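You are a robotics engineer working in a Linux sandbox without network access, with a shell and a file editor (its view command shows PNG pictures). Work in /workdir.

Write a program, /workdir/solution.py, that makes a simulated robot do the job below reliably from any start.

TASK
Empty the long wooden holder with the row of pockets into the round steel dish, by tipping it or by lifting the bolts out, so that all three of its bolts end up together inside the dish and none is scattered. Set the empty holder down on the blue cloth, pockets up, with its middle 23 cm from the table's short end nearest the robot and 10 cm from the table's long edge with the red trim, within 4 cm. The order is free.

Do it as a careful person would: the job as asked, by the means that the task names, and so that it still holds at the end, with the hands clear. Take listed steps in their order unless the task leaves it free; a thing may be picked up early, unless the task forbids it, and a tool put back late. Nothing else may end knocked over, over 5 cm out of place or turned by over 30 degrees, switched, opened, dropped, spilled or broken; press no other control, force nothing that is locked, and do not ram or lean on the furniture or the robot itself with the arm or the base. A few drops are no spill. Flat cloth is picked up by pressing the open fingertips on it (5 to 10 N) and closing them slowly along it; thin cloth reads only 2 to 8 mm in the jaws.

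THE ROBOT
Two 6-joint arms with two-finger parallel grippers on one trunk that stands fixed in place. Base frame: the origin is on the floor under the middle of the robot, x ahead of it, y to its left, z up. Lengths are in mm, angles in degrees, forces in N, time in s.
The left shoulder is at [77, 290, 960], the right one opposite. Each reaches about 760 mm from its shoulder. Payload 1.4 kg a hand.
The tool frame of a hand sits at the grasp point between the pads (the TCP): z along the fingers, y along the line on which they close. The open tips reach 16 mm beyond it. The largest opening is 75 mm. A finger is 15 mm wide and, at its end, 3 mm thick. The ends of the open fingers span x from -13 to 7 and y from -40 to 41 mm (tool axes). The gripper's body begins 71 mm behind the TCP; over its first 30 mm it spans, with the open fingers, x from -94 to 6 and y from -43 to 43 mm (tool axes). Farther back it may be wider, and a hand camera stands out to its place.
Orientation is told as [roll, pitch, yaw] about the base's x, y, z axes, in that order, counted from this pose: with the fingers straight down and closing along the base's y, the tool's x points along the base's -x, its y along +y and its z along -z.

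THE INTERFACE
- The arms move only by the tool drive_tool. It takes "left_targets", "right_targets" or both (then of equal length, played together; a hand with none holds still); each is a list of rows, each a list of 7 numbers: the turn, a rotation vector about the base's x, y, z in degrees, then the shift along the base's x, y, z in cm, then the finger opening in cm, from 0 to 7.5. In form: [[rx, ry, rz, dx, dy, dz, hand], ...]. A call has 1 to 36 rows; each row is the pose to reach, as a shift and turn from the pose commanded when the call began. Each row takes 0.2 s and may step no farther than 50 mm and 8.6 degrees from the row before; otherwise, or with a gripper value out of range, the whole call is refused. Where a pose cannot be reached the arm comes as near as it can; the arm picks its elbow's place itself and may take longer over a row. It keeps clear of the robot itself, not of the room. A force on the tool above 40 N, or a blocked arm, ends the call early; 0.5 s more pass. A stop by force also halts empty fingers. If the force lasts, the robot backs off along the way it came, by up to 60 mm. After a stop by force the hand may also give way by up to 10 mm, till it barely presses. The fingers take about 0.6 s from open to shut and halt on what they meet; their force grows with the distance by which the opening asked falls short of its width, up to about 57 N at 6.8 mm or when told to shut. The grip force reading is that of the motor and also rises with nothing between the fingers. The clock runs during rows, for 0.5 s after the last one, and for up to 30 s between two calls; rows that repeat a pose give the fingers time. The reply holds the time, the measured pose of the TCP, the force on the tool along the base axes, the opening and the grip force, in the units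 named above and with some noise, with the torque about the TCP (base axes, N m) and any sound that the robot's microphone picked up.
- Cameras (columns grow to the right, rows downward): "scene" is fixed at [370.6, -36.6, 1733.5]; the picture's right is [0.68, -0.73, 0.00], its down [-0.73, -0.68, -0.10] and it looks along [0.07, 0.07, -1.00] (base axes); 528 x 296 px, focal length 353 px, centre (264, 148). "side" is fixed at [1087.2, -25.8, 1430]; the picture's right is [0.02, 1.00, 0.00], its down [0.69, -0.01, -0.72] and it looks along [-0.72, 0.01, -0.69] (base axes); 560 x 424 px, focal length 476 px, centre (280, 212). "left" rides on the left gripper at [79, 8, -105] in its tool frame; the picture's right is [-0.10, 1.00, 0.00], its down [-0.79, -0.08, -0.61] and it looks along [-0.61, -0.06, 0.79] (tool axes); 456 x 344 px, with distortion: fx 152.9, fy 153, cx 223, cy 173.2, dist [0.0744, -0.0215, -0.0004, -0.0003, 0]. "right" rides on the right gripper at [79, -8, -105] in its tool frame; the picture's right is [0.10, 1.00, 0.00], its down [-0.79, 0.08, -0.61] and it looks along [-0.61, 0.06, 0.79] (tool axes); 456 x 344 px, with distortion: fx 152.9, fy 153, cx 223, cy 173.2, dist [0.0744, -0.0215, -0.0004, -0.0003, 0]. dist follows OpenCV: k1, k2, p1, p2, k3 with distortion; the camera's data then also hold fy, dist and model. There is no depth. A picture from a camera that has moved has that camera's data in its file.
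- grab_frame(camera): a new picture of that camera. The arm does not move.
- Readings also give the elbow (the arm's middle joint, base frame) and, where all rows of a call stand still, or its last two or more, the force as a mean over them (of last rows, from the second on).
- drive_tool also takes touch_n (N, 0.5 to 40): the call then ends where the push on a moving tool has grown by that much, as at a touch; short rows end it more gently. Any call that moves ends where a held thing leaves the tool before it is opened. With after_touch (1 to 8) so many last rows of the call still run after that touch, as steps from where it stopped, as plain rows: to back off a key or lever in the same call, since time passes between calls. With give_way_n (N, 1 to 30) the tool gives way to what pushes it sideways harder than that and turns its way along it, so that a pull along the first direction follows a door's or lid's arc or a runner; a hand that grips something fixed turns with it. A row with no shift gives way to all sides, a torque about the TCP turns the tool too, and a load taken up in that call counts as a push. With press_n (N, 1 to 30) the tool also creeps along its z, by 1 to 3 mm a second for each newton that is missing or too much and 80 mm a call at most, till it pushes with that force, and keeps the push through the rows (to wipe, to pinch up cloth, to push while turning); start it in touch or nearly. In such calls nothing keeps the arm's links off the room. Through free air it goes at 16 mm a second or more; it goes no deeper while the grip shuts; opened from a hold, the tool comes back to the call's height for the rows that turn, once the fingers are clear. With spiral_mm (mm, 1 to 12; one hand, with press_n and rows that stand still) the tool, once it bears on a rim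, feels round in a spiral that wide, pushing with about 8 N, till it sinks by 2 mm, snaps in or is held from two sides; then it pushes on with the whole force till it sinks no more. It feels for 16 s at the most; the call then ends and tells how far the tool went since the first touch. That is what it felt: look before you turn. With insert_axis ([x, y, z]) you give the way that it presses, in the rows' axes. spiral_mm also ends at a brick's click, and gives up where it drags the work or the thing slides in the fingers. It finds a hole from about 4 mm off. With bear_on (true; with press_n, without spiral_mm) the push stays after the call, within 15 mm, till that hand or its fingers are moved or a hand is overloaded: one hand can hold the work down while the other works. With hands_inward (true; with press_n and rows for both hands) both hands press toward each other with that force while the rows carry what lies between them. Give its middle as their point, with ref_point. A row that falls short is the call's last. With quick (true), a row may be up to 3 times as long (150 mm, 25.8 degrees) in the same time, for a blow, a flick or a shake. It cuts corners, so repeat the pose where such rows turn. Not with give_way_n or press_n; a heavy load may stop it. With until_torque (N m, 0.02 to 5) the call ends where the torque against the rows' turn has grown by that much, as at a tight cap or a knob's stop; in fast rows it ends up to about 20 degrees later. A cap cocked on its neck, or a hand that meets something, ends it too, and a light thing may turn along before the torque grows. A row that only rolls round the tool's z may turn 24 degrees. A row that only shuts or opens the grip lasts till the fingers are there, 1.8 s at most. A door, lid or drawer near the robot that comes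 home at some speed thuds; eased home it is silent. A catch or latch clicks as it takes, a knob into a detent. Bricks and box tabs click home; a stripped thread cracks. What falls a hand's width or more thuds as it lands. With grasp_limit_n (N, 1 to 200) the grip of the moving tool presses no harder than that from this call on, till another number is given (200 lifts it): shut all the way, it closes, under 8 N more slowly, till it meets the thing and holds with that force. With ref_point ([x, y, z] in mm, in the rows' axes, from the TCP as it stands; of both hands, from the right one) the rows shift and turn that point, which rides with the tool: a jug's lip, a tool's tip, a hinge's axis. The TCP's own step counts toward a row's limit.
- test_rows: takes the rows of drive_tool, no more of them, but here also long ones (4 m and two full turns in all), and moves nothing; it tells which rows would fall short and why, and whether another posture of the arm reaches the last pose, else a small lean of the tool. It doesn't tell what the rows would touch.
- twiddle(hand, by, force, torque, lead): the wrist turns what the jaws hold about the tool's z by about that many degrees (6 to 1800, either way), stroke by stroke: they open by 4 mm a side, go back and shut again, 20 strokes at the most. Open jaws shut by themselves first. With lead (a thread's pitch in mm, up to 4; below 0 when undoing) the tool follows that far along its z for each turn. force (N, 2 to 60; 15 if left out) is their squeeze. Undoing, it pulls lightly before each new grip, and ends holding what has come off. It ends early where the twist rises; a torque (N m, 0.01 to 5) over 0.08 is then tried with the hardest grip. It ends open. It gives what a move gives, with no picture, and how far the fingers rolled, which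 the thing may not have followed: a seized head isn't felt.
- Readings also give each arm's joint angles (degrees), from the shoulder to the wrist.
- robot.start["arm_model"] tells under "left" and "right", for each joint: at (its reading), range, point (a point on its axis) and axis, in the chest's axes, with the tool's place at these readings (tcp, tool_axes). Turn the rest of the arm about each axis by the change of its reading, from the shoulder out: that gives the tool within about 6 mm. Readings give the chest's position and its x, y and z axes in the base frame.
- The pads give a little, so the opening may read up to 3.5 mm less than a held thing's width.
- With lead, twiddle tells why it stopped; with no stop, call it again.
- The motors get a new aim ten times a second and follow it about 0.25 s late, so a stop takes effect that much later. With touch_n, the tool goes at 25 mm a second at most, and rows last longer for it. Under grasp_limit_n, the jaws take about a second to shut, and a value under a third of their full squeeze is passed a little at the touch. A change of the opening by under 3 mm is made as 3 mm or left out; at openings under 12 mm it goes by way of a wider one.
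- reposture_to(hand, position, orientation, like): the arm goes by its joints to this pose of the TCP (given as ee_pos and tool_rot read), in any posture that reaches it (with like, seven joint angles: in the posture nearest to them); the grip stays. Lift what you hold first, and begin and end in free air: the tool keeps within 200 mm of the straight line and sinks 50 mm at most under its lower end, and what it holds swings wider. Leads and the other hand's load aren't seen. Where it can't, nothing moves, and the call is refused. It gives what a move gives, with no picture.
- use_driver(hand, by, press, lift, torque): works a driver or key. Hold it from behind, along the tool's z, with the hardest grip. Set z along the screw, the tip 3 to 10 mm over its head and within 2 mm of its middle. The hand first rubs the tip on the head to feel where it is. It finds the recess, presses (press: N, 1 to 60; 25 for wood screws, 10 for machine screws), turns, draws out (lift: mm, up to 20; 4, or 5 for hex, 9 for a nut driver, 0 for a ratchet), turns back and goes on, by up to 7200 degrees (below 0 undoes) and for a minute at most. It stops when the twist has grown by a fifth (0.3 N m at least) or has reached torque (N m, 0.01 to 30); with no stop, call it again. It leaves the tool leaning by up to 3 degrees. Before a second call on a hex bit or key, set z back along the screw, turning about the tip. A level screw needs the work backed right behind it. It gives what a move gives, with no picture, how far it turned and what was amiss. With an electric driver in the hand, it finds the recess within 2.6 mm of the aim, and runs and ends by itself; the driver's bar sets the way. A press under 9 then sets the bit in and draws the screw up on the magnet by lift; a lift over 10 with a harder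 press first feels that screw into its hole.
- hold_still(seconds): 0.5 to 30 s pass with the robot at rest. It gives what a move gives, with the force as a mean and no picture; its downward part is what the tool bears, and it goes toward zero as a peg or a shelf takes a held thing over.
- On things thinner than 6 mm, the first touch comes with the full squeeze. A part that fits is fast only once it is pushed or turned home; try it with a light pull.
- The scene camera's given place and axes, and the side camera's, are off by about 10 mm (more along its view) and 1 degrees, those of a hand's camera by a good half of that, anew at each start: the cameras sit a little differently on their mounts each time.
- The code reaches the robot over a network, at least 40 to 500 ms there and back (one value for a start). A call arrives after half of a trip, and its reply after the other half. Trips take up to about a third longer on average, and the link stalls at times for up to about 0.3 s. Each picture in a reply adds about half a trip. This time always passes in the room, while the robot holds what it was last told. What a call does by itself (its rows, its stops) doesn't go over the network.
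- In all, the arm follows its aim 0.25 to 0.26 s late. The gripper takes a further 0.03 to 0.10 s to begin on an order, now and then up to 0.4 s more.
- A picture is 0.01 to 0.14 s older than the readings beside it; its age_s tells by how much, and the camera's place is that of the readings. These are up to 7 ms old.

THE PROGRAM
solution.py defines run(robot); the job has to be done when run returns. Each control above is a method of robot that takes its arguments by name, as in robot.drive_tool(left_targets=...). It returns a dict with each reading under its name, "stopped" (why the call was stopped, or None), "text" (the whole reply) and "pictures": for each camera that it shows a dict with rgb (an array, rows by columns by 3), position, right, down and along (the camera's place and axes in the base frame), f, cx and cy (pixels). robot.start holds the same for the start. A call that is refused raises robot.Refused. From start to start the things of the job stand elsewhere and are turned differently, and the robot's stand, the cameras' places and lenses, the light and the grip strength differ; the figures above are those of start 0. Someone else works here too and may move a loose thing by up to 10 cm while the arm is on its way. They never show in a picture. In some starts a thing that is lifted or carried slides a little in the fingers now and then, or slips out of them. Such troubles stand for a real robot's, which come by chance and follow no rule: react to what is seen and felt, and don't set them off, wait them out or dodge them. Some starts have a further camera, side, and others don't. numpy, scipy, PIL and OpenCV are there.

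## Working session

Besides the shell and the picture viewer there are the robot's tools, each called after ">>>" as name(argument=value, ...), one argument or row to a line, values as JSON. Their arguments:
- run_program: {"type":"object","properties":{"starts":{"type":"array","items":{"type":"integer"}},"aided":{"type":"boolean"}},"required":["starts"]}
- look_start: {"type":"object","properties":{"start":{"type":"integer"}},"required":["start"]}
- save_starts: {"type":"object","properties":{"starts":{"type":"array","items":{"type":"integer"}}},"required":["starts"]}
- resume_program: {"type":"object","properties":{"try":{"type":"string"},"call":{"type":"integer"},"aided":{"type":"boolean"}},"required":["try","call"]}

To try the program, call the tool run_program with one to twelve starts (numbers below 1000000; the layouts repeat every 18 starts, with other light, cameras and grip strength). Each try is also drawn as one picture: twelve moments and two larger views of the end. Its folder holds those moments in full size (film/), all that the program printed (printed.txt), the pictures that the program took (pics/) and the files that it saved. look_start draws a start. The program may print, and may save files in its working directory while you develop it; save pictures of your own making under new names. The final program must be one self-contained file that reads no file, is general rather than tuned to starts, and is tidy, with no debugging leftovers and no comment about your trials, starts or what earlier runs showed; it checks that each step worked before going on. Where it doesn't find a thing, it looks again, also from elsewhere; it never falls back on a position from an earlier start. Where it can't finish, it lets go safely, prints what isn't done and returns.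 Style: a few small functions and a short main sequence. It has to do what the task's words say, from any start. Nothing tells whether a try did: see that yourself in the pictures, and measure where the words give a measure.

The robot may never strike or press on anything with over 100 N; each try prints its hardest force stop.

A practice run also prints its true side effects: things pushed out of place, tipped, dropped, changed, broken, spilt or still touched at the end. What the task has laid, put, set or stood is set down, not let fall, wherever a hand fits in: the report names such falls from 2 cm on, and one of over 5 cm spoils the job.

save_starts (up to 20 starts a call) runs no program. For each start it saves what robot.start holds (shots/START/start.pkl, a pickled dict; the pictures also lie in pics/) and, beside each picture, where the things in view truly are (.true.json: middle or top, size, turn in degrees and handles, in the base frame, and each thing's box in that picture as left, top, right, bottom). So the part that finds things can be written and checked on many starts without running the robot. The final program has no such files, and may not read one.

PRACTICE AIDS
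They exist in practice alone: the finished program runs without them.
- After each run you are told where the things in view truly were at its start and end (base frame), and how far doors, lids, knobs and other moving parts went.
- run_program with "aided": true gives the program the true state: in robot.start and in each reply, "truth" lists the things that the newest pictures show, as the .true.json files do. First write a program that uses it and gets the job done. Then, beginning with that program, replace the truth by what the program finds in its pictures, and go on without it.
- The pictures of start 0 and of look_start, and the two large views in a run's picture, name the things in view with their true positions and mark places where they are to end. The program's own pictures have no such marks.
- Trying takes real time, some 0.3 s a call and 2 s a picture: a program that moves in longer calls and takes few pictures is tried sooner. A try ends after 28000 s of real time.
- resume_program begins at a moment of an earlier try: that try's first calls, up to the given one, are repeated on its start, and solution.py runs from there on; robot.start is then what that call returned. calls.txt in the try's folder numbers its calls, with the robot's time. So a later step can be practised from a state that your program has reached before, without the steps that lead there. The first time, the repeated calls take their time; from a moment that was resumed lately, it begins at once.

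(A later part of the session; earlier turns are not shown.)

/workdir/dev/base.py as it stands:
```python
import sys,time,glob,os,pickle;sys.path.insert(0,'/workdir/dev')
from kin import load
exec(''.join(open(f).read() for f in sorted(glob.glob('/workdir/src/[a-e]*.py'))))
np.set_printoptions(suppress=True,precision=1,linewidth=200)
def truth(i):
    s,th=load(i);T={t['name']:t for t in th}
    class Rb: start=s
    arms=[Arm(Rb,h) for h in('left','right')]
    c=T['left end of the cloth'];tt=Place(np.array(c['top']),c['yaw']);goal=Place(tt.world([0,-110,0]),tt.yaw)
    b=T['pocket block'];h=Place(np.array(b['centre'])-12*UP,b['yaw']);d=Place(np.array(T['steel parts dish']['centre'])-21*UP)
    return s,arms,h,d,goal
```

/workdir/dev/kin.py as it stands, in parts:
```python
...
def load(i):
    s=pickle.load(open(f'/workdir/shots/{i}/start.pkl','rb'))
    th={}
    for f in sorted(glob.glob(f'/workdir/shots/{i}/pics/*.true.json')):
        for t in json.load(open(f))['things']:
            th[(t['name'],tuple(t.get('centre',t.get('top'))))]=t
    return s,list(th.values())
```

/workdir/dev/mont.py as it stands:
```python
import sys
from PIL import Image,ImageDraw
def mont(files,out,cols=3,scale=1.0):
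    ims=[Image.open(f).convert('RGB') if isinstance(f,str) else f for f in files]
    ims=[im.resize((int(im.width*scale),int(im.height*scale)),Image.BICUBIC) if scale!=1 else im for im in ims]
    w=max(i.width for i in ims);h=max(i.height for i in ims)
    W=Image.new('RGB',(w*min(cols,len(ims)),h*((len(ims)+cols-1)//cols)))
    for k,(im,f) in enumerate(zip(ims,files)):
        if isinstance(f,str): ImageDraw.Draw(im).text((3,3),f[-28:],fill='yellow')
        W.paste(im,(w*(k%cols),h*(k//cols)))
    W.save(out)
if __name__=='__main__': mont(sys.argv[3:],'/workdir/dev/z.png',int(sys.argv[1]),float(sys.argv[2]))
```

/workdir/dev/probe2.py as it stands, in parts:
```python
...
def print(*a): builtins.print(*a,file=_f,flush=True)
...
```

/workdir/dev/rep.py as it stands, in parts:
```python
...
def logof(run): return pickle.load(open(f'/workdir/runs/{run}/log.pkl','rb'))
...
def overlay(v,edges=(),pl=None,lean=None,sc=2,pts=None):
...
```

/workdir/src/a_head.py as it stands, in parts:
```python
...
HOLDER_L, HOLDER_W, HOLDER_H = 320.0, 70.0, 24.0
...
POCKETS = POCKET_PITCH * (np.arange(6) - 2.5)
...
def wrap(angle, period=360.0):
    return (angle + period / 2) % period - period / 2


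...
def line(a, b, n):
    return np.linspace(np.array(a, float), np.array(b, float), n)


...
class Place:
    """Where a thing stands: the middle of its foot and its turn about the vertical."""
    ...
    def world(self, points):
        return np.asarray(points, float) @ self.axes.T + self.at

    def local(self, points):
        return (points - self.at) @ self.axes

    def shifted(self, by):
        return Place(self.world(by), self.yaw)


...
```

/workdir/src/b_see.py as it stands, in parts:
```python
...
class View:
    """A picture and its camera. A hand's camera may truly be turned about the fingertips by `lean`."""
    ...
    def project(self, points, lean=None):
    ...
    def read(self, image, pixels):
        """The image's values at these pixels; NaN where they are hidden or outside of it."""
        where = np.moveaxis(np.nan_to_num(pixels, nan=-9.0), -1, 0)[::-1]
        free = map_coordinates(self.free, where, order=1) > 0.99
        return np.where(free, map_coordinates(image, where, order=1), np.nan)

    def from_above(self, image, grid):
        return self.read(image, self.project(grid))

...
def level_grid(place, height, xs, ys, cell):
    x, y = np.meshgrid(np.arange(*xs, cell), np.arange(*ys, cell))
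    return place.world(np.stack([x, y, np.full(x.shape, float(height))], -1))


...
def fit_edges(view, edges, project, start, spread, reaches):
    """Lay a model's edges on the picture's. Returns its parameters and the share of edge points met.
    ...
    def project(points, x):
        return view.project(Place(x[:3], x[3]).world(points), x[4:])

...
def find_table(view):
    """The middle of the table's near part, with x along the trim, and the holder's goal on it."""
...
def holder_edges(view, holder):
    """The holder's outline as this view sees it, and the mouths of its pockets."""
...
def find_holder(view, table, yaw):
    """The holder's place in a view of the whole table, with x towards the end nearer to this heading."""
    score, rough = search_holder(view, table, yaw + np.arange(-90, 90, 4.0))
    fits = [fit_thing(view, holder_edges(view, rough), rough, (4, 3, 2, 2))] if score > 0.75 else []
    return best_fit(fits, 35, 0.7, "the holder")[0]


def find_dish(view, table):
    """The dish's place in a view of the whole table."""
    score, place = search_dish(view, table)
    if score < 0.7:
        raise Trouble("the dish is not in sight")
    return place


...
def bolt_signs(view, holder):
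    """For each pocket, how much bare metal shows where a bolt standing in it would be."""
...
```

View /workdir/dev/z.png

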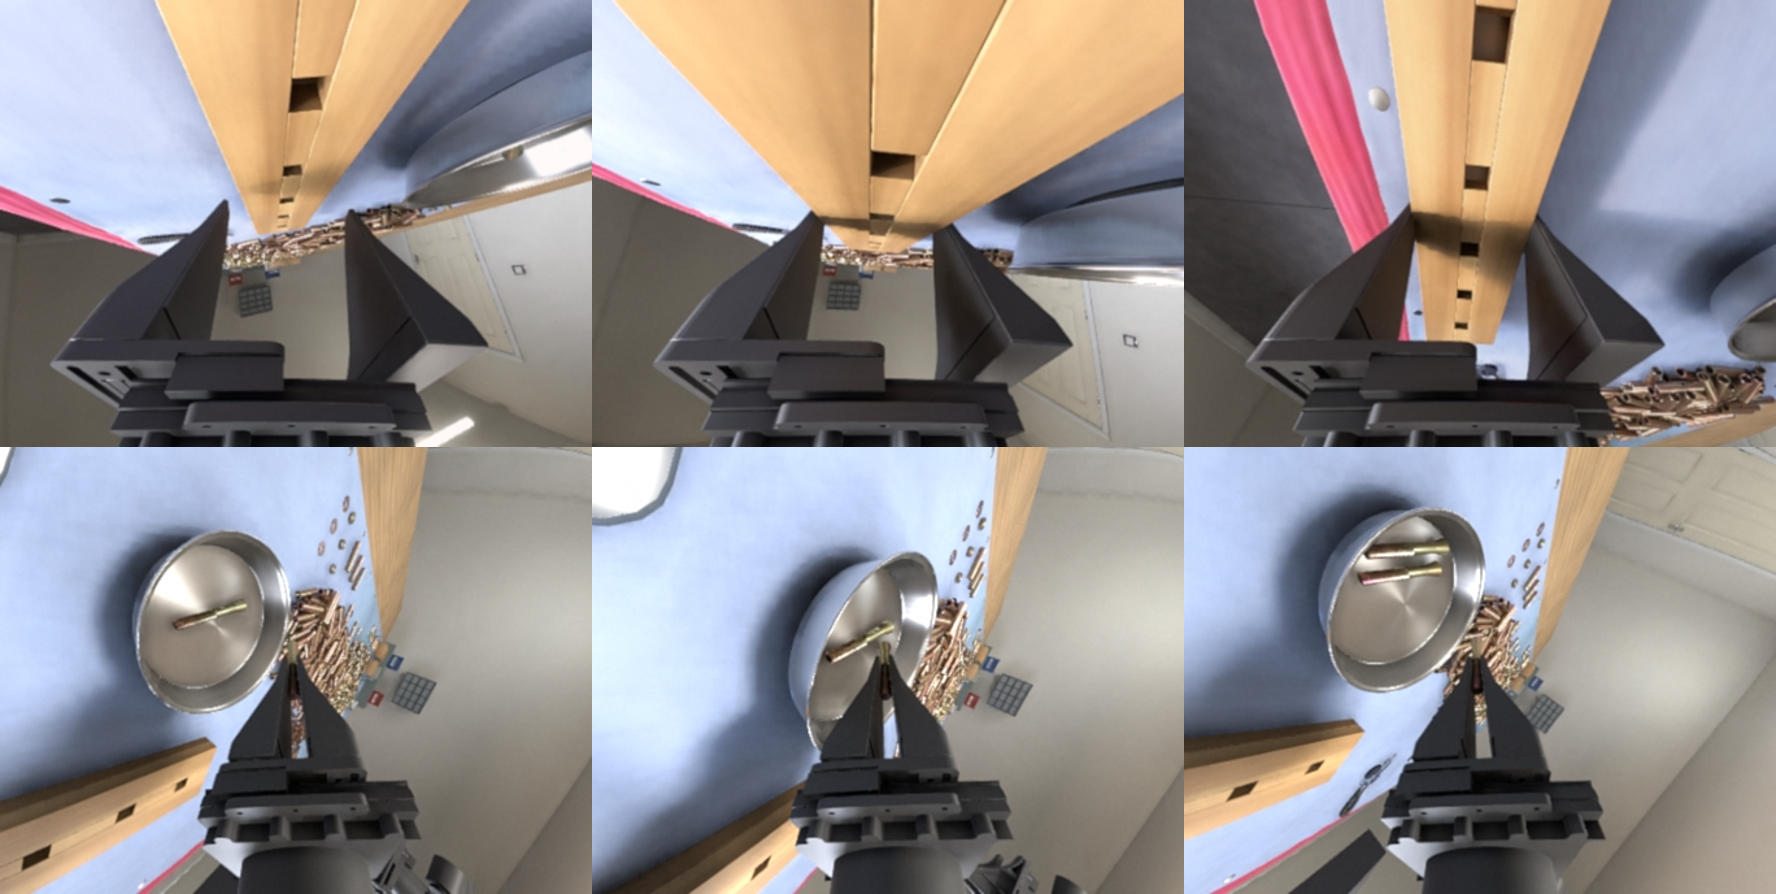

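```bash
cd /workdir; grep -v '^ *[0-9.]* *#' runs/010_start13/log.txt | cut -c1-200 | tail -22; grep -h bolt_signs runs/010_start13/log.txt; ls shots | wc -l
```

```text
 147.2 measure dish moved 2.4 at [734.7 -18.6 747.5] -0.0 lean [ 0.3 -3.3 -0.6] shift [-7.2  3.7 14.9] err [ 10.7  -1.6 -12.5] (0.2s)
 151.8 go to [702.3 -26.4 819.9] miss [ 0.3 -0.2 -3. ] [ 0.2 -0.1 -0.2] (0.0s)
 154.1 go to [710.1 -20.4 866.1] miss [-0.7 -1.  -5.7] [-0.2  0.6 -0.1] (0.0s)
 154.1 lay_in_dish ok (0.7s)
 159.8 bolt_signs [4.5 3.4 4.1 2.8 3.1 3. ] (0.0s)
 159.8 survey scene holder [618.  -99.7] -45.5 dish [712.5 -18.3] goal [446.7 -94.5] -46.0 full [] (0.6s)
 159.8 plan_holder_grasp left cost 61.2 p [-105.     0.    21.5] z [ 32.9   0.  -46.9] y 90 side -1.0 (0.1s)
 165.8 travel miss [ 0.8 -1.3  2.9] (0.0s)
 165.8 measure holder moved 8.2 at [ 634.6 -111.4  758.1] -45.5 lean [-0.1 -1.1  0.3] shift [-1.1  2.1  3.7] err [ 2.6 -2.4 -1.9] -0.5 (0.5s)
 165.8 plan_holder_grasp left cost 61.5 p [-105.     0.    21.5] z [ 32.9   0.  -46.9] y 90 side -1.0 (0.1s)
 169.0 go to [554.4 -43.  820. ] miss [ 0.9 -0.3  1.4] [-0.2 -0.1  0.2] (0.0s)
 169.0 measure holder moved 1.1 at [ 634.8 -111.1  759.2] -45.5 lean [-0.3 -1.5  0.3] shift [-1.   2.   3.6] err [ 2.8 -2.1 -0.8] -0.5 (0.5s)
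 172.3 go to [554.6 -42.8 793.1] miss [-1.7  2.  -1.3] [0.2 0.3 0.1] (0.0s)
 174.2 go to [562.  -35.4 793.1] miss [-1.  -0.9  0.6] [0.1 0.1 0. ] (0.0s)
 177.3 go to [564.7 -32.7 780.7] miss [-0.4 -1.   1. ] [ 0.  -0.2 -0.1] (0.0s)
 178.8 measure holder moved 2.7 at [ 636.7 -109.3  758.9] -45.5 lean [-0.2 -1.   0.3] shift [-0.9  2.1  3.5] err [ 3.7 -1.3 -1.1] -0.5 (0.5s)
 186.3 go to [563.8 -33.9 801.5] miss [-6.4  3.9 -7.9] [1.1 1.7 0. ] (0.0s)
 194.8 go to [396.  -27.2 801.5] miss [-4.8  4.2 -3.9] [0.9 1.2 0.2] (0.0s)
 198.7 go to [396.  -27.2 769.5] miss [ 1.1 -0.9 11.7] [-0.1 -0.6  0. ] (0.0s)
 202.9 go to [396.  -27.2 826.5] miss [ 0.6  0.4 -1.4] [-0.1 -0.1 -0.1] (0.0s)
 207.7 bolt_signs [2.1 2.9 2.7 2.9 2.1 2.9] (0.0s)
 207.7 survey scene holder [458.1 -91.3] -46.3 dish [712.5 -18.3] goal [446.7 -94.5] -46.0 full [] (0.6s)
   6.9 bolt_signs [ 5.7  6.9 12.   2.9  2.7  3. ] (0.0s)
  57.8 bolt_signs [ 4.6  9.2 14.   2.8  3.   2.8] (0.0s)
  97.7 bolt_signs [ 4.7  3.8 14.   2.8  2.9  2.8] (0.0s)
 133.5 bolt_signs [4.7 3.1 3.7 2.8 2.7 3. ] (0.0s)
 159.8 bolt_signs [4.5 3.4 4.1 2.8 3.1 3. ] (0.0s)
 207.7 bolt_signs [2.1 2.9 2.7 2.9 2.1 2.9] (0.0s)
38
```

```bash
cd /workdir; cat > dev/t_scene.py <<'E'
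exec(open('/workdir/dev/base.py').read())
cam=sys.argv[1]
for i in sorted(int(x) for x in os.listdir('/workdir/shots') if x.isdigit()):
    s,arms,h,d,goal=truth(i)
    if cam not in s['pictures']: print(i,'no cam');continue
    v=View(s['pictures'][cam]);out=[]
    try:
        table,g=find_table(v);out+=['goal',(g.at-goal.at)[:2],round(wrap(g.yaw-goal.yaw,180),1)]
        try: H=find_holder(v,table,table.yaw);out+=['holder',(H.at-h.at)[:2],'rel',((H.at-h.at)-(g.at-goal.at))[:2],(bolt_signs(v,H)*100).round().astype(int)]
        except Trouble as e: out+=['H!']
        try: D=find_dish(v,table);out+=['dish',(D.at-d.at)[:2]]
        except Trouble as e: out+=['D!']
    except Trouble as e: out+=[e]
    print(i,*out)
E
python3 dev/t_scene.py scene
```

```text
0 goal [ 0.3 -3.8] 0.7 holder [-8.9 -9.3] rel [-9.2 -5.5] [14 17 18  5  4  4] dish [-11.8  -2.5]
1 the table's end is not in sight
2 the table's end is not in sight
3 goal [-8.9 18.1] 0.1 holder [-9.  12.8] rel [-0.  -5.3] [24 25 22  3  3  3] dish [-6.2 15.6]
4 the table's end is not in sight
5 goal [-10.8  13.4] -0.8 holder [-16.9   9.9] rel [-6.1 -3.4] [35 32 33  5  4  7] dish [-12.6   9.4]
6 goal [20.3  8.2] 0.7 holder [16.4  4.8] rel [-3.9 -3.5] [ 8 11  6  5  6  7] dish [15.2  9.7]
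7 goal [10.1 -9.6] -0.2 holder [  6.3 -18. ] rel [-3.8 -8.4] [24 23 20  3  3 11] dish [  5.3 -16.3]
8 goal [-13.3  -1.4] -1.5 holder [-14.5  -7. ] rel [-1.2 -5.6] [30 31 29  3  2  4] dish [-15.9  -7.6]
9 goal [  6.2 -21.2] 1.0 holder [  1.4 -18.2] rel [-4.8  2.9] [21 18 21  2  4  4] dish [ -4.5 -13.9]
10 goal [-2.7 -5.5] 0.5 holder [-10.5  -8.7] rel [-7.8 -3.2] [12 13 16  0  2  3] dish [-16.5  -7.9]
11 goal [15.  13.4] -0.5 holder [8.2 6.6] rel [-6.8 -6.8] [21 21 19  2  2  2] dish [4.8 3.4]
12 goal [ -8.4 -10.7] -1.0 holder [-10.  -16.6] rel [-1.5 -5.9] [20 20 21  1  3  2] dish [ -8.7 -13.4]
13 the table's end is not in sight
14 the table's end is not in sight
15 goal [19.6 -4. ] -1.2 holder [ 14.7 -10.4] rel [-4.9 -6.4] [18 19 15  3  1  2] dish [16.5 -9.7]
16 goal [-2.8  4. ] 0.3 holder [-4.9 -0.7] rel [-2.1 -4.7] [ 7 14 12  0  1  2] dish [-7.9  4.4]
17 goal [31.9 -4.1] -0.2 holder [ 35.3 -10.7] rel [ 3.4 -6.6] [19 18 18  2  1  2] dish [36.3 -4.1]
18 goal [ 6.5 21.9] -0.7 holder [ 4.  13.7] rel [-2.5 -8.3] [19 19 18  3  2  4] dish [ 5.  13.8]
19 goal [7.  6.3] -0.1 holder [0.  4.6] rel [-7.  -1.6] [23 21 21  2  2  4] dish [-3.5  1.1]
20 goal [-5.5 -1.1] -1.0 holder [-10.7  -6.2] rel [-5.2 -5.1] [10 17 16  0  1  2] dish [-8.7 -5.8]
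21 goal [ 5.7 14.3] -1.1 holder [9.  4.3] rel [  3.3 -10. ] [23 20 26  4  2  3] dish [10.2  6.2]
22 the table's end is not in sight
23 goal [16.9 -1.3] -0.3 holder [  8.8 -10.3] rel [-8.1 -9. ] [13 13 12  2  2  4] dish [ 1.8 -9.5]
24 goal [ -6.7 -13.3] -0.1 holder [ -7.4 -17.7] rel [-0.6 -4.4] [17 18 16  4  3  5] dish [-12.4 -13.8]
25 goal [ 10.1 -17.2] -1.2 holder [  9.1 -24.7] rel [-1.1 -7.6] [18 21 20  2  2  2] dish [ 10.5 -20.3]
26 goal [-0.8 21.9] -0.1 holder [-5.7 16.3] rel [-4.9 -5.6] [23 26 22  4  2  4] dish [-14.9  13.3]
27 goal [-0.9  8. ] -0.1 H! dish [-12.    9.4]
28 goal [15.2  2.9] -0.2 holder [3.6 0.5] rel [-11.6  -2.5] [21 21 21  4  3  3] dish [1.1 1.4]
29 goal [ 7.6 23.9] -1.3 holder [ 5.3 15.9] rel [-2.2 -8. ] [19 19 13  6  6  6] dish [ 8.8 19. ]
30 goal [-1.3 10.3] -1.1 holder [-7.   2.7] rel [-5.6 -7.6] [19 20 19  4  3  3] dish [-9.7  4.4]
31 goal [ 3.2 12.2] 0.8 holder [-1.3 11.1] rel [-4.6 -1.1] [28 21 22  4  5  4] dish [-5. 12.]
32 goal [-3.7 11.2] -1.0 holder [-6.  2.] rel [-2.4 -9.2] [28 25 25  4  3 15] dish [-10.8   3.6]
33 goal [-7.7  5.1] -0.8 holder [-14.3   0.3] rel [-6.5 -4.8] [25 25 22  4  4  5] dish [-11.5   1.1]
34 goal [2.5 5.7] 0.2 holder [0.6 0.3] rel [-1.9 -5.3] [24 19 21  3  3  3] dish [-5.2  3.1]
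35 the table's end is not in sight
36 goal [  3.6 -11.1] -0.4 holder [ -0.2 -16.4] rel [-3.8 -5.3] [14 14 10  2  4  5] dish [ -4.6 -18.4]
37 goal [-0.3 -9.7] -0.3 holder [  1.4 -12.1] rel [ 1.7 -2.4] [33 29 22  3  4  3] dish [ 1.3 -4.2]
```

```bash
cd /workdir; cat > /tmp/a.py <<'E'
exec(open('/workdir/dev/rep.py').read())
ims=[]
for run in ('010_start13','009_start13','010_start1','010_start44'):
    L=[e for e in logof(run) if e['cam']=='scene'];e=L[-1];v=View(e['pic'])
    table,g=find_table(v)
    way=np.sign(g.local(table.at)[0]);c=g.shifted([-230*way,-100,0])
    pts=np.vstack([c.world(line((0,0,0),(way*450,0,0),25)),c.world(line((0,0,0),(0,330,0),20)),g.at[None]])
    ims.append(overlay(v,pts=v.project(pts),sc=2))
    print(run,g.at,[ (t['name'],t.get('centre',t.get('top'))) for t in e['truth'] if t['name'] in('pocket block','left end of the cloth')])
mont(ims,'/workdir/dev/z.png',2,0.9)
E
python3 /tmp/a.py
```

```text
010_start13 [446.7 -94.5 760. ] [('pocket block', [467.0, -101.0, 772.0]), ('left end of the cloth', [516.0, -21.0, 760.0])]
009_start13 [446.7 -94.5 760. ] [('pocket block', [632.0, -109.0, 772.0]), ('left end of the cloth', [516.0, -21.0, 760.0])]
010_start1 [ 452.2 -126.2  760. ] [('pocket block', [474.0, -128.0, 772.0]), ('left end of the cloth', [552.0, -56.0, 760.0])]
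010_start44 [ 489.7 -116.2  760. ] [('pocket block', [476.0, -131.0, 772.0]), ('left end of the cloth', [552.0, -57.0, 760.0])]
```

View /workdir/dev/z.png

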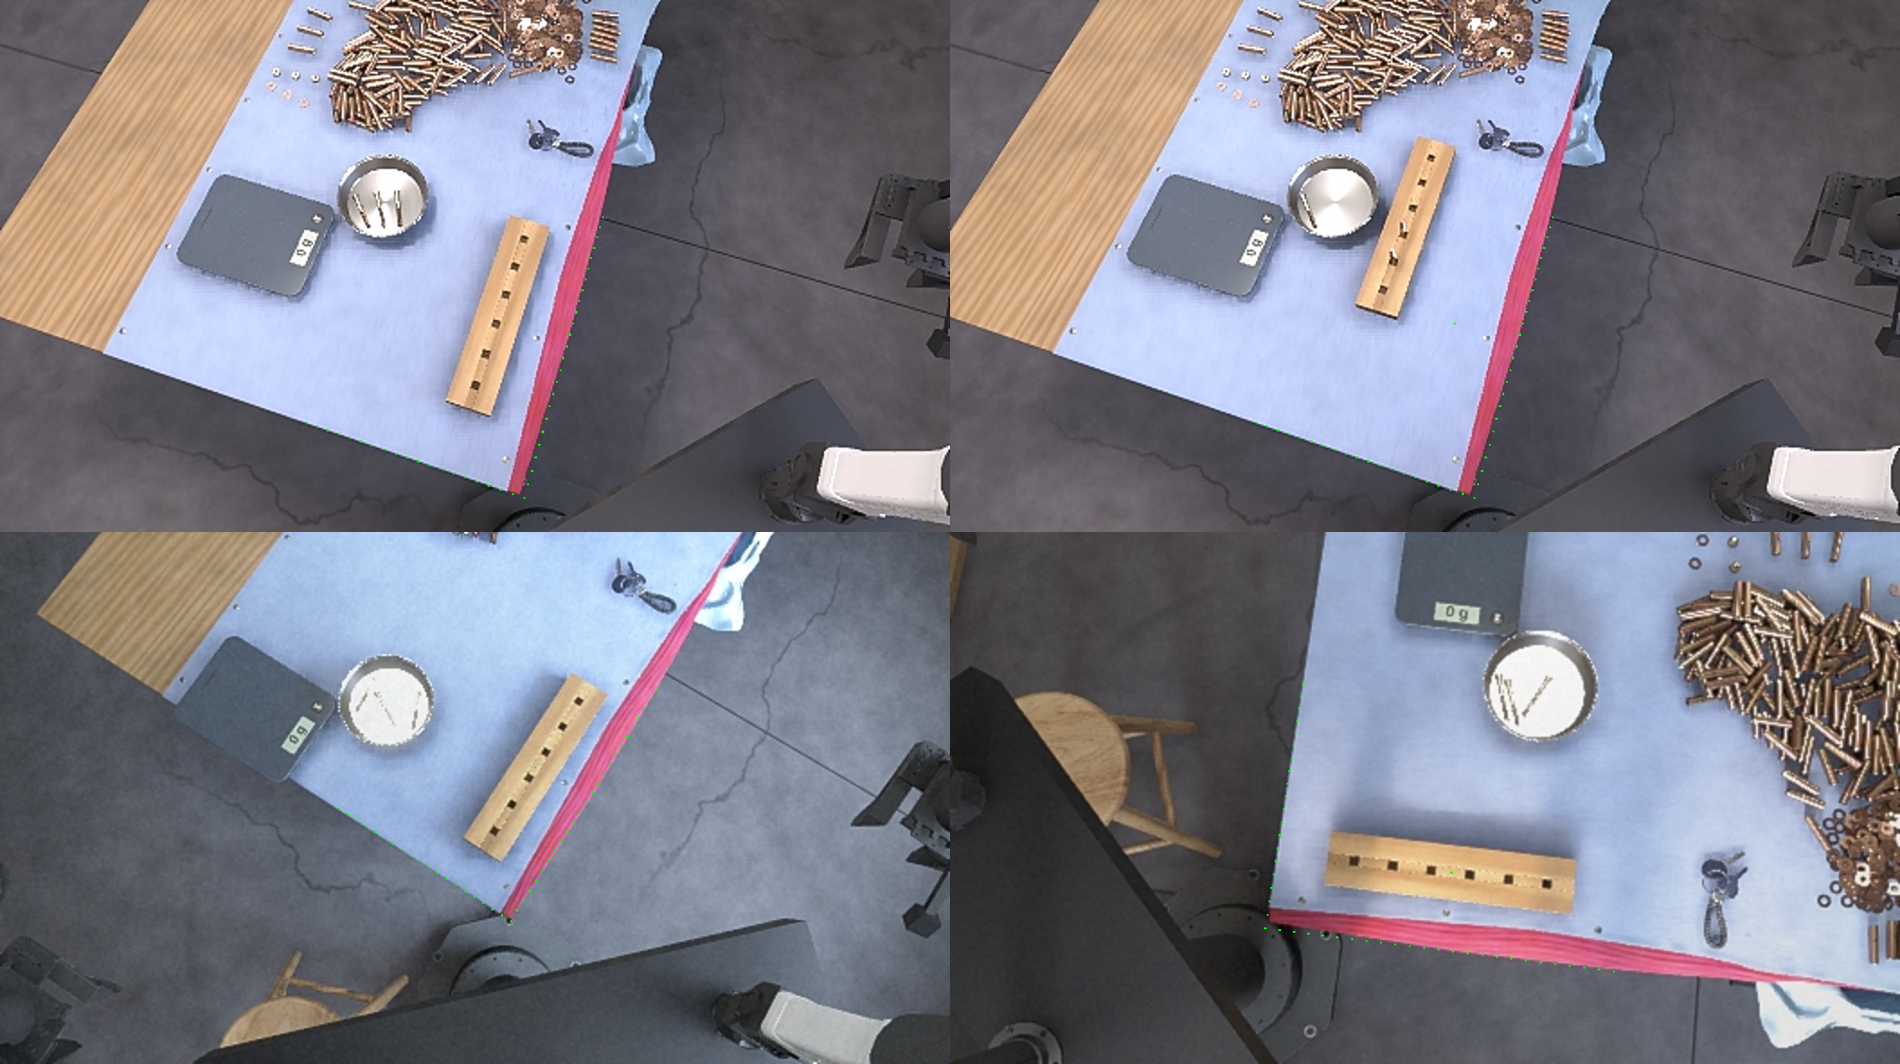

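```bash
cd /workdir; cat > /tmp/a.py <<'E'
exec(open('/workdir/dev/rep.py').read())
for i in (13,31,1,19):
    s,th=load(i)
    print(i,[(t['name'],t.get('centre',t.get('top')),t.get('size'),t.get('yaw')) for t in th if 'cloth' in t['name'] or 'block' in t['name'] or 'table' in t['name']])
    p=s['pictures']['scene'];print({k:np.round(p[k],3) for k in p if k not in('rgb',)})
for run in ('010_start13','010_start1','010_start44','010_start40','010_start43','010_start46'):
    L=[e for e in logof(run) if e['cam']=='scene']
    for e in (L[0],L[-1]):
        v=View(e['pic']);T={t['name']:t for t in e['truth']};b=T['pocket block']
        c=T['left end of the cloth'];G=Place(np.array(c['top']),c['yaw']).world([0,-110,0])
        table,g=find_table(v);H=find_holder(v,table,table.yaw)
        def project(points,x): return v.project(Place(x[:3],x[3]).world(points))
        x,met=fit_edges(v,holder_edges(v,H)[:1],project,[*H.at,H.yaw],[30,30,30,10],(3,2,2,2))
        print(run,'holder err',H.at[:2]-b['centre'][:2],'goal err',(g.at-G)[:2],'free z',x-[*b['centre'][:2],760,0],met)
E
python3 /tmp/a.py
```

```text
13 [('pocket block', [632.0, -109.0, 772.0], [320.0, 70.0, 24.0], -45.0), ('left end of the cloth', [516.0, -21.0, 760.0], [320.0, 260.0], -45.0)]
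{'position': array([ 262.3,   52.6, 1653.1]), 'right': array([-0.5, -0.9,  0. ]), 'down': array([-0.8,  0.4, -0.3]), 'along': array([ 0.3, -0.2, -0.9]), 'f': np.float64(333.7), 'cx': np.float64(264.0), 'cy': np.float64(148.0), 'age_s': np.float64(0.095)}
31 [('pocket block', [632.0, -109.0, 772.0], [320.0, 70.0, 24.0], -45.0), ('left end of the cloth', [516.0, -21.0, 760.0], [320.0, 260.0], -45.0)]
{'position': array([ 742.3, -236.1, 1670.3]), 'right': array([0.6, 0.8, 0. ]), 'down': array([ 0.7, -0.6, -0.3]), 'along': array([-0.3,  0.2, -0.9]), 'f': np.float64(344.3), 'cx': np.float64(264.0), 'cy': np.float64(148.0), 'age_s': np.float64(0.09)}
1 [('pocket block', [472.0, -27.0, 772.0], [320.0, 70.0, 24.0], -54.0), ('left end of the cloth', [552.0, -56.0, 760.0], [320.0, 260.0], -45.0)]
{'position': array([ 286.8,   10.2, 1728.3]), 'right': array([-0.2, -1. ,  0. ]), 'down': array([-1. ,  0.2, -0.1]), 'along': array([ 0.1, -0. , -1. ]), 'f': np.float64(335.6), 'cx': np.float64(264.0), 'cy': np.float64(148.0), 'age_s': np.float64(0.067)}
19 [('pocket block', [472.0, -27.0, 772.0], [320.0, 70.0, 24.0], -54.0), ('left end of the cloth', [552.0, -56.0, 760.0], [320.0, 260.0], -45.0)]
{'position': array([ 546.1,  -41.6, 1739.4]), 'right': array([0.6, 0.8, 0. ]), 'down': array([ 0.8, -0.6, -0.1]), 'along': array([-0.1,  0.1, -1. ]), 'f': np.float64(341.5), 'cx': np.float64(264.0), 'cy': np.float64(148.0), 'age_s': np.float64(0.084)}
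010_start13 holder err [-13.9   9.6] goal err [8.5 4.3] free z [  8.1  -4.8 -42.2 -45.7] [(np.int64(127), np.int64(128))]
010_start13 holder err [-8.9  9.7] goal err [8.5 4.3] free z [ -0.8   2.9 -22.8 -46.3] [(np.int64(114), np.int64(128))]
010_start1 holder err [-23.5   3.7] goal err [-21.3   6.9] free z [-24.9   3.8   8.7 -53.9] [(np.int64(128), np.int64(128))]
010_start1 holder err [-23.5   1.8] goal err [-22.    7.5] free z [-24.4   2.6   6.6 -45.7] [(np.int64(128), np.int64(128))]
010_start44 holder err [ 9.6 18.1] goal err [15.4 18.6] free z [ 13.3  17.4 -10.9 -33.5] [(np.int64(128), np.int64(128))]
010_start44 holder err [10.4 17.7] goal err [15.4 18.6] free z [ 13.   16.2 -13.3 -43.9] [(np.int64(128), np.int64(128))]
010_start40 holder err [-2.6  2.4] goal err [0.7 6.2] free z [ -0.2  -0.6  -9.1 -88.4] [(np.int64(128), np.int64(128))]
010_start40 holder err [-3.6  2.5] goal err [0.8 6.1] free z [ -3.3   1.8  -2.5 -87.1] [(np.int64(128), np.int64(128))]
010_start43 holder err [-8.2 11.9] goal err [-4.3 17.8] free z [ -8.7  12.1  -4.  -45.3] [(np.int64(128), np.int64(128))]
010_start43 holder err [-8.3 12.4] goal err [-4.3 17.8] free z [ -9.5  12.3  -5.1 -45.1] [(np.int64(128), np.int64(128))]
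010_start46 holder err [17.8 -8.5] goal err [21.8 -4.1] free z [ 17.7  -8.6   1.8 -32.5] [(np.int64(128), np.int64(128))]
010_start46 holder err [18.1 -8.6] goal err [21.8 -4.1] free z [ 18.1  -8.6   0.5 -44.3] [(np.int64(128), np.int64(128))]
```

```bash
cd /workdir; cat > /tmp/a.py <<'E'
exec(open('/workdir/dev/rep.py').read())
def mouth(v,H):
    pts=np.array([[(x+dx,y,HOLDER_H) for dx,y in product((-4,0,4),(-4,0,4))] for x in POCKETS],float)
    top=v.from_above(v.rgb[...,1],level_grid(H,HOLDER_H,(-150,150),(-28,28),4.0))
    return (v.from_above(v.rgb[...,1],H.world(pts))/np.nanmedian(top)).mean(1)
R0=[];R1=[]
for i in range(38):
    s,arms,h,d,goal=truth(i)
    v=View(s['pictures']['scene'])
    try:
        table,g=find_table(v);H=find_holder(v,table,h.yaw)
    except Trouble: continue
    def project(points,x): return v.project(Place(x[:3],x[3]).world(points))
    x,met=fit_edges(v,holder_edges(v,H)[:1],project,[*H.at,H.yaw],[30,30,20,10],(3,2,2,2))
    sg=bolt_signs(v,H);m=mouth(v,H)
    v.eye=v.eye+H.at-x[:3]
    t2,g2=find_table(v)
    way=np.sign(g.local(table.at)[0])
    r0=(((H.at-h.at)-(g.at-goal.at))@g.axes)[:2]*[way,1];r1=(((H.at-h.at)-(g2.at-goal.at))@g.axes)[:2]*[way,1]
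    R0.append(r0);R1.append(r1)
    print(i,round(x[2]-760),r0,r1,(sg*100).round().astype(int),(m*100).round().astype(int))
print(np.mean(R0,0),np.std(R0,0),np.mean(R1,0),np.std(R1,0))
E
python3 /tmp/a.py
```

```text
0 -8 [ -2.7 -10.3] [-1.4 -8.9] [14 17 18  5  4  4] [67 79 79 60 61 62]
3 8 [ 3.7 -3.7] [ 0.9 -5.4] [24 25 22  3  3  3] [66 57 51 44 45 47]
5 -10 [-1.8 -6.8] [ 2.3 -4.5] [35 32 33  5  4  7] [80 90 90 57 52 50]
6 3 [-0.4 -5.2] [-0.8 -5.8] [ 8 11  6  5  6  7] [41 48 47 37 40 45]
7 -10 [ 3.2 -8.6] [ 3.1 -7. ] [24 23 20  3  3 11] [48 51 55 64 55 64]
8 -8 [ 3.2 -4.7] [ 5.4 -3.8] [30 31 29  3  2  4] [72 67 66 57 56 58]
9 -6 [-3.  -4.7] [-1.7 -3.3] [21 18 21  2  4  4] [78 84 80 67 60 69]
10 -8 [-3.3 -7.7] [ 0.1 -5.9] [12 13 16  0  2  3] [58 65 60 52 53 53]
11 -5 [ 0.1 -9.6] [ 0.7 -8.2] [21 21 19  2  2  2] [72 61 50 55 59 57]
12 8 [ 3.2 -5.2] [ 3.2 -6.7] [20 20 21  1  3  2] [49 50 54 62 70 71]
15 3 [ 1.2 -8. ] [ 0.  -8.6] [18 19 15  3  1  2] [73 68 56 50 55 54]
16 -1 [ 1.8 -4.8] [ 2.  -4.7] [ 7 14 12  0  1  2] [56 60 64 62 62 62]
17 17 [ 7.1 -2.2] [ 0.5 -5.7] [19 18 18  2  1  2] [62 62 69 63 61 54]
18 -5 [ 4.2 -7.6] [ 4.7 -6.8] [19 19 18  3  2  4] [55 55 52 53 60 60]
19 -5 [-3.8 -6.1] [-2.8 -5.3] [23 21 21  2  2  4] [68 69 76 60 54 54]
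20 11 [ 5.2 -5.1] [ 2.4 -7.6] [10 17 16  0  1  2] [57 56 66 62 63 64]
21 16 [ 9.5 -4.6] [ 0.7 -8.6] [23 20 26  4  2  3] [89 81 74 49 43 44]
23 -21 [  0.7 -12.1] [ 1.7 -7.6] [13 13 12  2  2  4] [55 62 62 72 76 84]
24 6 [ 2.7 -3.6] [ 1.8 -4.9] [17 18 16  4  3  5] [41 39 41 45 55 51]
25 7 [ 4.7 -6. ] [ 4.3 -7.6] [18 21 20  2  2  2] [51 53 50 58 62 67]
26 -10 [ 0.5 -7.4] [ 1.7 -5.9] [23 26 22  4  2  4] [66 59 54 64 64 67]Traceback (most recent call last):
  File "/tmp/a.py", line 17, in <module>
    t2,g2=find_table(v)
          ~~~~~~~~~~^^^
  File "<string>", line 281, in find_table
Trouble: the table's end is not in sight
```

```bash
cd /workdir; tail -22 runs/010_start40/log.txt | cut -c1-170; python3 dev/t_scene.py side | cut -c1-130; cat > /tmp/a.py <<'E'
exec(open('/workdir/dev/base.py').read())
for i in range(18):
    s,arms,h,d,goal=truth(i);print(i,'dish in goal frame',goal.local(d.at)[:2],'in holder frame',h.local(d.at)[:2],'holder in goal frame',goal.local(h.at)[:2],round(wrap(h.yaw-goal.yaw,180)))
print([(t['name'],t.get('size')) for t in load(0)[1]])
E
python3 /tmp/a.py
```

```text
 220.8 measure holder moved 4.5 at [426.3 -20.  765.5] -88.5 lean [0.1 3.1 1. ] shift [-2.2  3.3 -3.9] err [-4.7  6.   5.5] -0.5 (0.5s)
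 224.4    #89 r n=9 [415.7 -21.4 801.2] w 75.1 0.1 F [-1.  -1.5  1. ] 
 224.4 go to [416.3 -20.3 802.2] miss [-0.6 -1.1 -1. ] [-0.1  0.3 -0.1] (0.0s)
 226.4    #90 r n=6 [426.  -20.  801.6] w 75.1 0.2 F [-3.9 -3.1  0.2] 
 226.4 go to [426.8 -20.  802.2] miss [-0.8  0.  -0.6] [-0.   0.2 -0.3] (0.0s)
 229.7    #91 r n=12 [431.2 -20.  787.8] w 75.1 0.0 F [-2.5 -2.7  0. ] 
 229.7 go to [431.3 -19.9 787. ] miss [-0.1 -0.1  0.8] [-0.1 -0.2  0.1] (0.0s)
 231.4    #92 r n=3 [430.1 -20.1 787.6] w 69.9 58.6 F [-5.9 -3.7  0.1] 
 231.4 measure holder moved 6.7 at [430.  -20.7 759.9] -91.2 lean [ 1.4  2.7 -2. ] shift [-2.2  3.3 -3.9] err [-2.   5.3 -0.1] -3.2 (0.5s)
 235.3    #94 r n=10 [425.2 -23.1 793. ] w 69.9 59.2 F [ 0.2  0.9 -5.3] 
 237.5    #95 r n=7 [429.3 -19.9 805. ] w 69.9 59.4 F [ 3.1  2.7 -5.5] 
 237.5 go to [430.1 -20.1 807.6] miss [-0.8  0.2 -2.6] [-0.2  0.6  0. ] (0.0s)
 242.0    #96 r n=18 [290.6  20.6 805.6] w 69.9 58.7 F [ 3.7  5.1 -4.6] 
 242.0 go to [291.4  18.1 807.6] miss [-0.8  2.5 -2. ] [ 0.   0.4 -0.2] (0.0s)
 245.6    #97 r n=14 [292.6  22.  787.7] w 69.9 58.5 F [0.2 0.3 3.3] 
 245.6 go to [291.4  18.1 775.6] miss [ 1.2  3.9 12.1] [ 0.7 -0.  -0.1] (0.0s)
 247.9    #98 r n=3 [292.   22.2 788.3] w 75.1 0.0 F [-0.9  0.   0.4] 
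 251.0    #99 r n=11 [292.6  17.4 832.5] w 75.1 0.0 F [ 2.   2.7 -1.5] 
 251.0 go to [291.4  18.1 832.6] miss [ 1.2 -0.7 -0.1] [ 0.1 -0.1 -0. ] (0.0s)
 256.2    #100 r n=22 [ 252.7 -491.7  993.4] w 75.1 0.1 F [ 1.1  0.5 -0.6] 
 256.2 bolt_signs [4.  2.9 2.3 3.1 2.  3.5] (0.0s)
 256.2 survey scene holder [292.4  16.5] -87.1 dish [ 610.8 -123.9] goal [290.8  26.1] -90.0 full [] (0.6s)
0 goal [14.7 10.1] 0.1 holder [4.5 3.9] rel [-10.2  -6.2] [13  9 12  2  4  5] dish [4.8 4.1]
1 goal [-10.1   3.5] -0.4 holder [-17.4  -2.9] rel [-7.3 -6.4] [16 17 16  2  4  4] dish [-19.4  -2.5]
2 goal [13.4 11.1] -0.4 holder [0.5 7.8] rel [-13.   -3.4] [ 9  4 16  1  2  2] dish [8.2 5.3]
3 goal [-20.1   6.5] -0.7 holder [-19.2  -2.2] rel [ 0.9 -8.8] [20 10 12  1  2  2] dish [-13.5  -2.2]
4 the table's end is not in sight
5 goal [-6.4 -1. ] -0.3 holder [-8.8 -6.9] rel [-2.4 -5.8] [13 13 10  2  4  5] dish [-1.6 -0.8]
6 goal [3.9 3. ] -1.1 holder [ 5.3 -3. ] rel [ 1.4 -6. ] [17 19 20  3  5  5] dish [ 1.  -1.1]
7 goal [ 1.4 11.4] 0.1 holder [-3.9  6.3] rel [-5.3 -5.1] [27 24 29  3  4  4] dish [-4.2  5.8]
8 goal [21.3  4. ] -0.2 holder [13. -2.] rel [-8.3 -5.9] [30 29 29  6  6  5] dish [ 4.6 -2.2]
9 goal [-10.3 -10.4] -0.2 holder [-15.9 -14.1] rel [-5.6 -3.6] [14  4 10  0  1  1] dish [-13.3 -13.3]
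10 goal [9.6 8.5] -0.1 holder [-0.6  0. ] rel [-10.2  -8.5] [0 1 1 2 3 3] dish [-2.   4.3]
11 goal [ 11.5 -15.4] -0.5 holder [  4.1 -23.8] rel [-7.5 -8.4] [ 6  4 11  3  5  5] dish [ -3.9 -20. ]
12 goal [10.1 -5.5] 0.4 H! dish [-8.6 -5.8]
13 goal [-11.3  10.4] -0.4 holder [-7.2  1. ] rel [ 4.1 -9.4] [ 8  3 14  1  3  3] dish [-0.9  9.7]
14 goal [-5.7 18.3] 0.1 holder [-13.6   8.8] rel [-7.8 -9.5] [9 8 4 3 5 6] dish [-15.7  10. ]
15 goal [-10.1   4.7] 0.0 holder [-12.9  -1.5] rel [-2.8 -6.2] [15 15  8  2  4  4] dish [-12.5   1.6]
16 goal [29.9  1.8] 0.8 H! dish [11.7 -7.6]
17 goal [13.1  2.1] 0.1 holder [ 6.3 -6.4] rel [-6.8 -8.5] [14 14 15  2  4  4] dish [ 2.3 -4.9]
18 goal [-8.9 -2.5] 0.2 holder [-12.7  -7. ] rel [-3.7 -4.5] [20 24 21  2  3  3] dish [-10.7  -5.4]
19 goal [17.3 -1.7] 0.2 holder [ 9.3 -5.9] rel [-8.  -4.1] [14 26 21  2  4  3] dish [ 8.7 -3.5]
20 the table's end is not in sight
21 goal [-12.7   0.8] -1.0 H! dish [-8.3 -7. ]
22 goal [25.9  2. ] -0.4 holder [11.3  1.4] rel [-14.6  -0.6] [8 7 6 2 3 3] dish [11.9 -4.1]
23 goal [10.2  4. ] -0.1 holder [ 0.3 -1.7] rel [-9.9 -5.7] [14 17  8  2  3  3] dish [11.6  1.7]
24 goal [-7.2 -4.6] 0.0 holder [ -7.  -13.5] rel [ 0.3 -8.9] [16  4  4  2  3  2] dish [-1.9 -4.5]
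25 goal [1.9 0.3] 0.0 holder [-5.2 -6.1] rel [-7.2 -6.3] [24 25 30  3  3  3] dish [-0.7 -3.6]
26 goal [-4.2  9.4] 0.2 holder [-4.9 -1.6] rel [ -0.7 -11. ] [21  8  7  1  2  2] dish [-4.7  4.7]
27 goal [-1.3 18.2] -0.2 holder [-6.3 10.5] rel [-5.  -7.8] [16 25 19  1  3  2] dish [-0.4 10.9]
28 goal [0.6 8.2] -0.2 holder [-6.7  1.7] rel [-7.4 -6.5] [ 9  8 12  1  3  2] dish [-5.1  3.9]
29 goal [-9.5 22. ] 0.6 holder [-10.8  12.7] rel [-1.3 -9.4] [22 21 23  1  3  3] dish [-12.2  16.4]
30 goal [ 5.3 -0.3] -0.5 holder [-1.2 -7.4] rel [-6.5 -7.1] [18 29 27  3  5  6] dish [-2.  -1.2]
31 the table's end is not in sight
32 goal [2.8 6.3] -0.2 holder [14.2 -9.4] rel [ 11.3 -15.7] [10 24 23  5  6  7] dish [10.7  2. ]
33 goal [-4.6 10. ] 0.5 holder [-7.1  2.1] rel [-2.5 -7.9] [14 12 10  2  4  6] dish [-5.   6.5]
34 goal [12.3 13.5] -0.0 holder [5.4 7.2] rel [-6.9 -6.3] [ 9 18 10  2  1  2] dish [2.6 7.5]
35 goal [ 0.7 -1.6] -0.2 holder [-2.8 -7.7] rel [-3.5 -6.1] [18 20 15  1  3  4] dish [ 2.2 -8.9]
36 goal [-6.6  4.8] -0.2 holder [-12.7   1. ] rel [-6.1 -3.8] [16 22 28  2  4  3] dish [-9.8  3.6]
37 goal [16.8 -7.7] 0.3 H! dish [  4.7 -12. ]
0 dish in goal frame [-31.8 259.2] in holder frame [ 26.5 179.9] holder in goal frame [-55.2  78.9] 1
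1 dish in goal frame [-46.  259.2] in holder frame [  1.7 187.8] holder in goal frame [-77.1  73.9] -9
2 dish in goal frame [178. 260.] in holder frame [ 29.2 138.1] holder in goal frame [144. 123.] -2
3 dish in goal frame [130.1 259.9] in holder frame [  2.1 148.6] holder in goal frame [151.3 112.8] 9
4 dish in goal frame [150. 321.] in holder frame [107.1 177.2] holder in goal frame [ 46. 142.] 1
5 dish in goal frame [-36.1 260.6] in holder frame [ -0.  130.1] holder in goal frame [-36.1 130.5] 0
6 dish in goal frame [ 75.  299.5] in holder frame [120.8 154.2] holder in goal frame [-43.1 143.2] 1
7 dish in goal frame [ 65.8 271.9] in holder frame [106.8 142.1] holder in goal frame [-41.  129.8] 0
8 dish in goal frame [ 86.3 259.9] in holder frame [ 39.  167.5] holder in goal frame [79.9 88.1] 11
9 dish in goal frame [ 20. 311.] in holder frame [104.9 152. ] holder in goal frame [-42. 137.] 15
10 dish in goal frame [-16.3 259.2] in holder frame [ -5.3 179. ] holder in goal frame [26.2 85.3] 12
11 dish in goal frame [ 20.5 310.1] in holder frame [-44.3 168.5] holder in goal frame [ 10.6 136.2] -18
12 dish in goal frame [ 29.  277.6] in holder frame [ 75.9 154.1] holder in goal frame [-30.4 116.4] 6
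13 dish in goal frame [144.2 259.9] in holder frame [ -0.  130.1] holder in goal frame [144.2 129.8] 0
14 dish in goal frame [ 78.5 293.1] in holder frame [112.4 163.3] holder in goal frame [-33.9 129.8] 0
15 dish in goal frame [117.4 259.9] in holder frame [-13.  169.4] holder in goal frame [124.5  90.2] -2
16 dish in goal frame [-23.3 259.2] in holder frame [-21.5 200.6] holder in goal frame [-58.   60.5] -16
17 dish in goal frame [ 48.1 296.7] in holder frame [ 44.7 187.2] holder in goal frame [ -6.4 112.1] -3
[('cone bolt', [12.0, 12.0, 65.0]), ('steel parts dish', [150.0, 146.0, 42.0]), ('cone bolt', [12.0, 12.0, 65.0]), ('sleeved bolt', [12.0, 12.0, 65.0]), ('pocket block', [320.0, 70.0, 24.0]), ('left end of the cloth', [320.0, 260.0]), ('digital scale tare button', None)]
```

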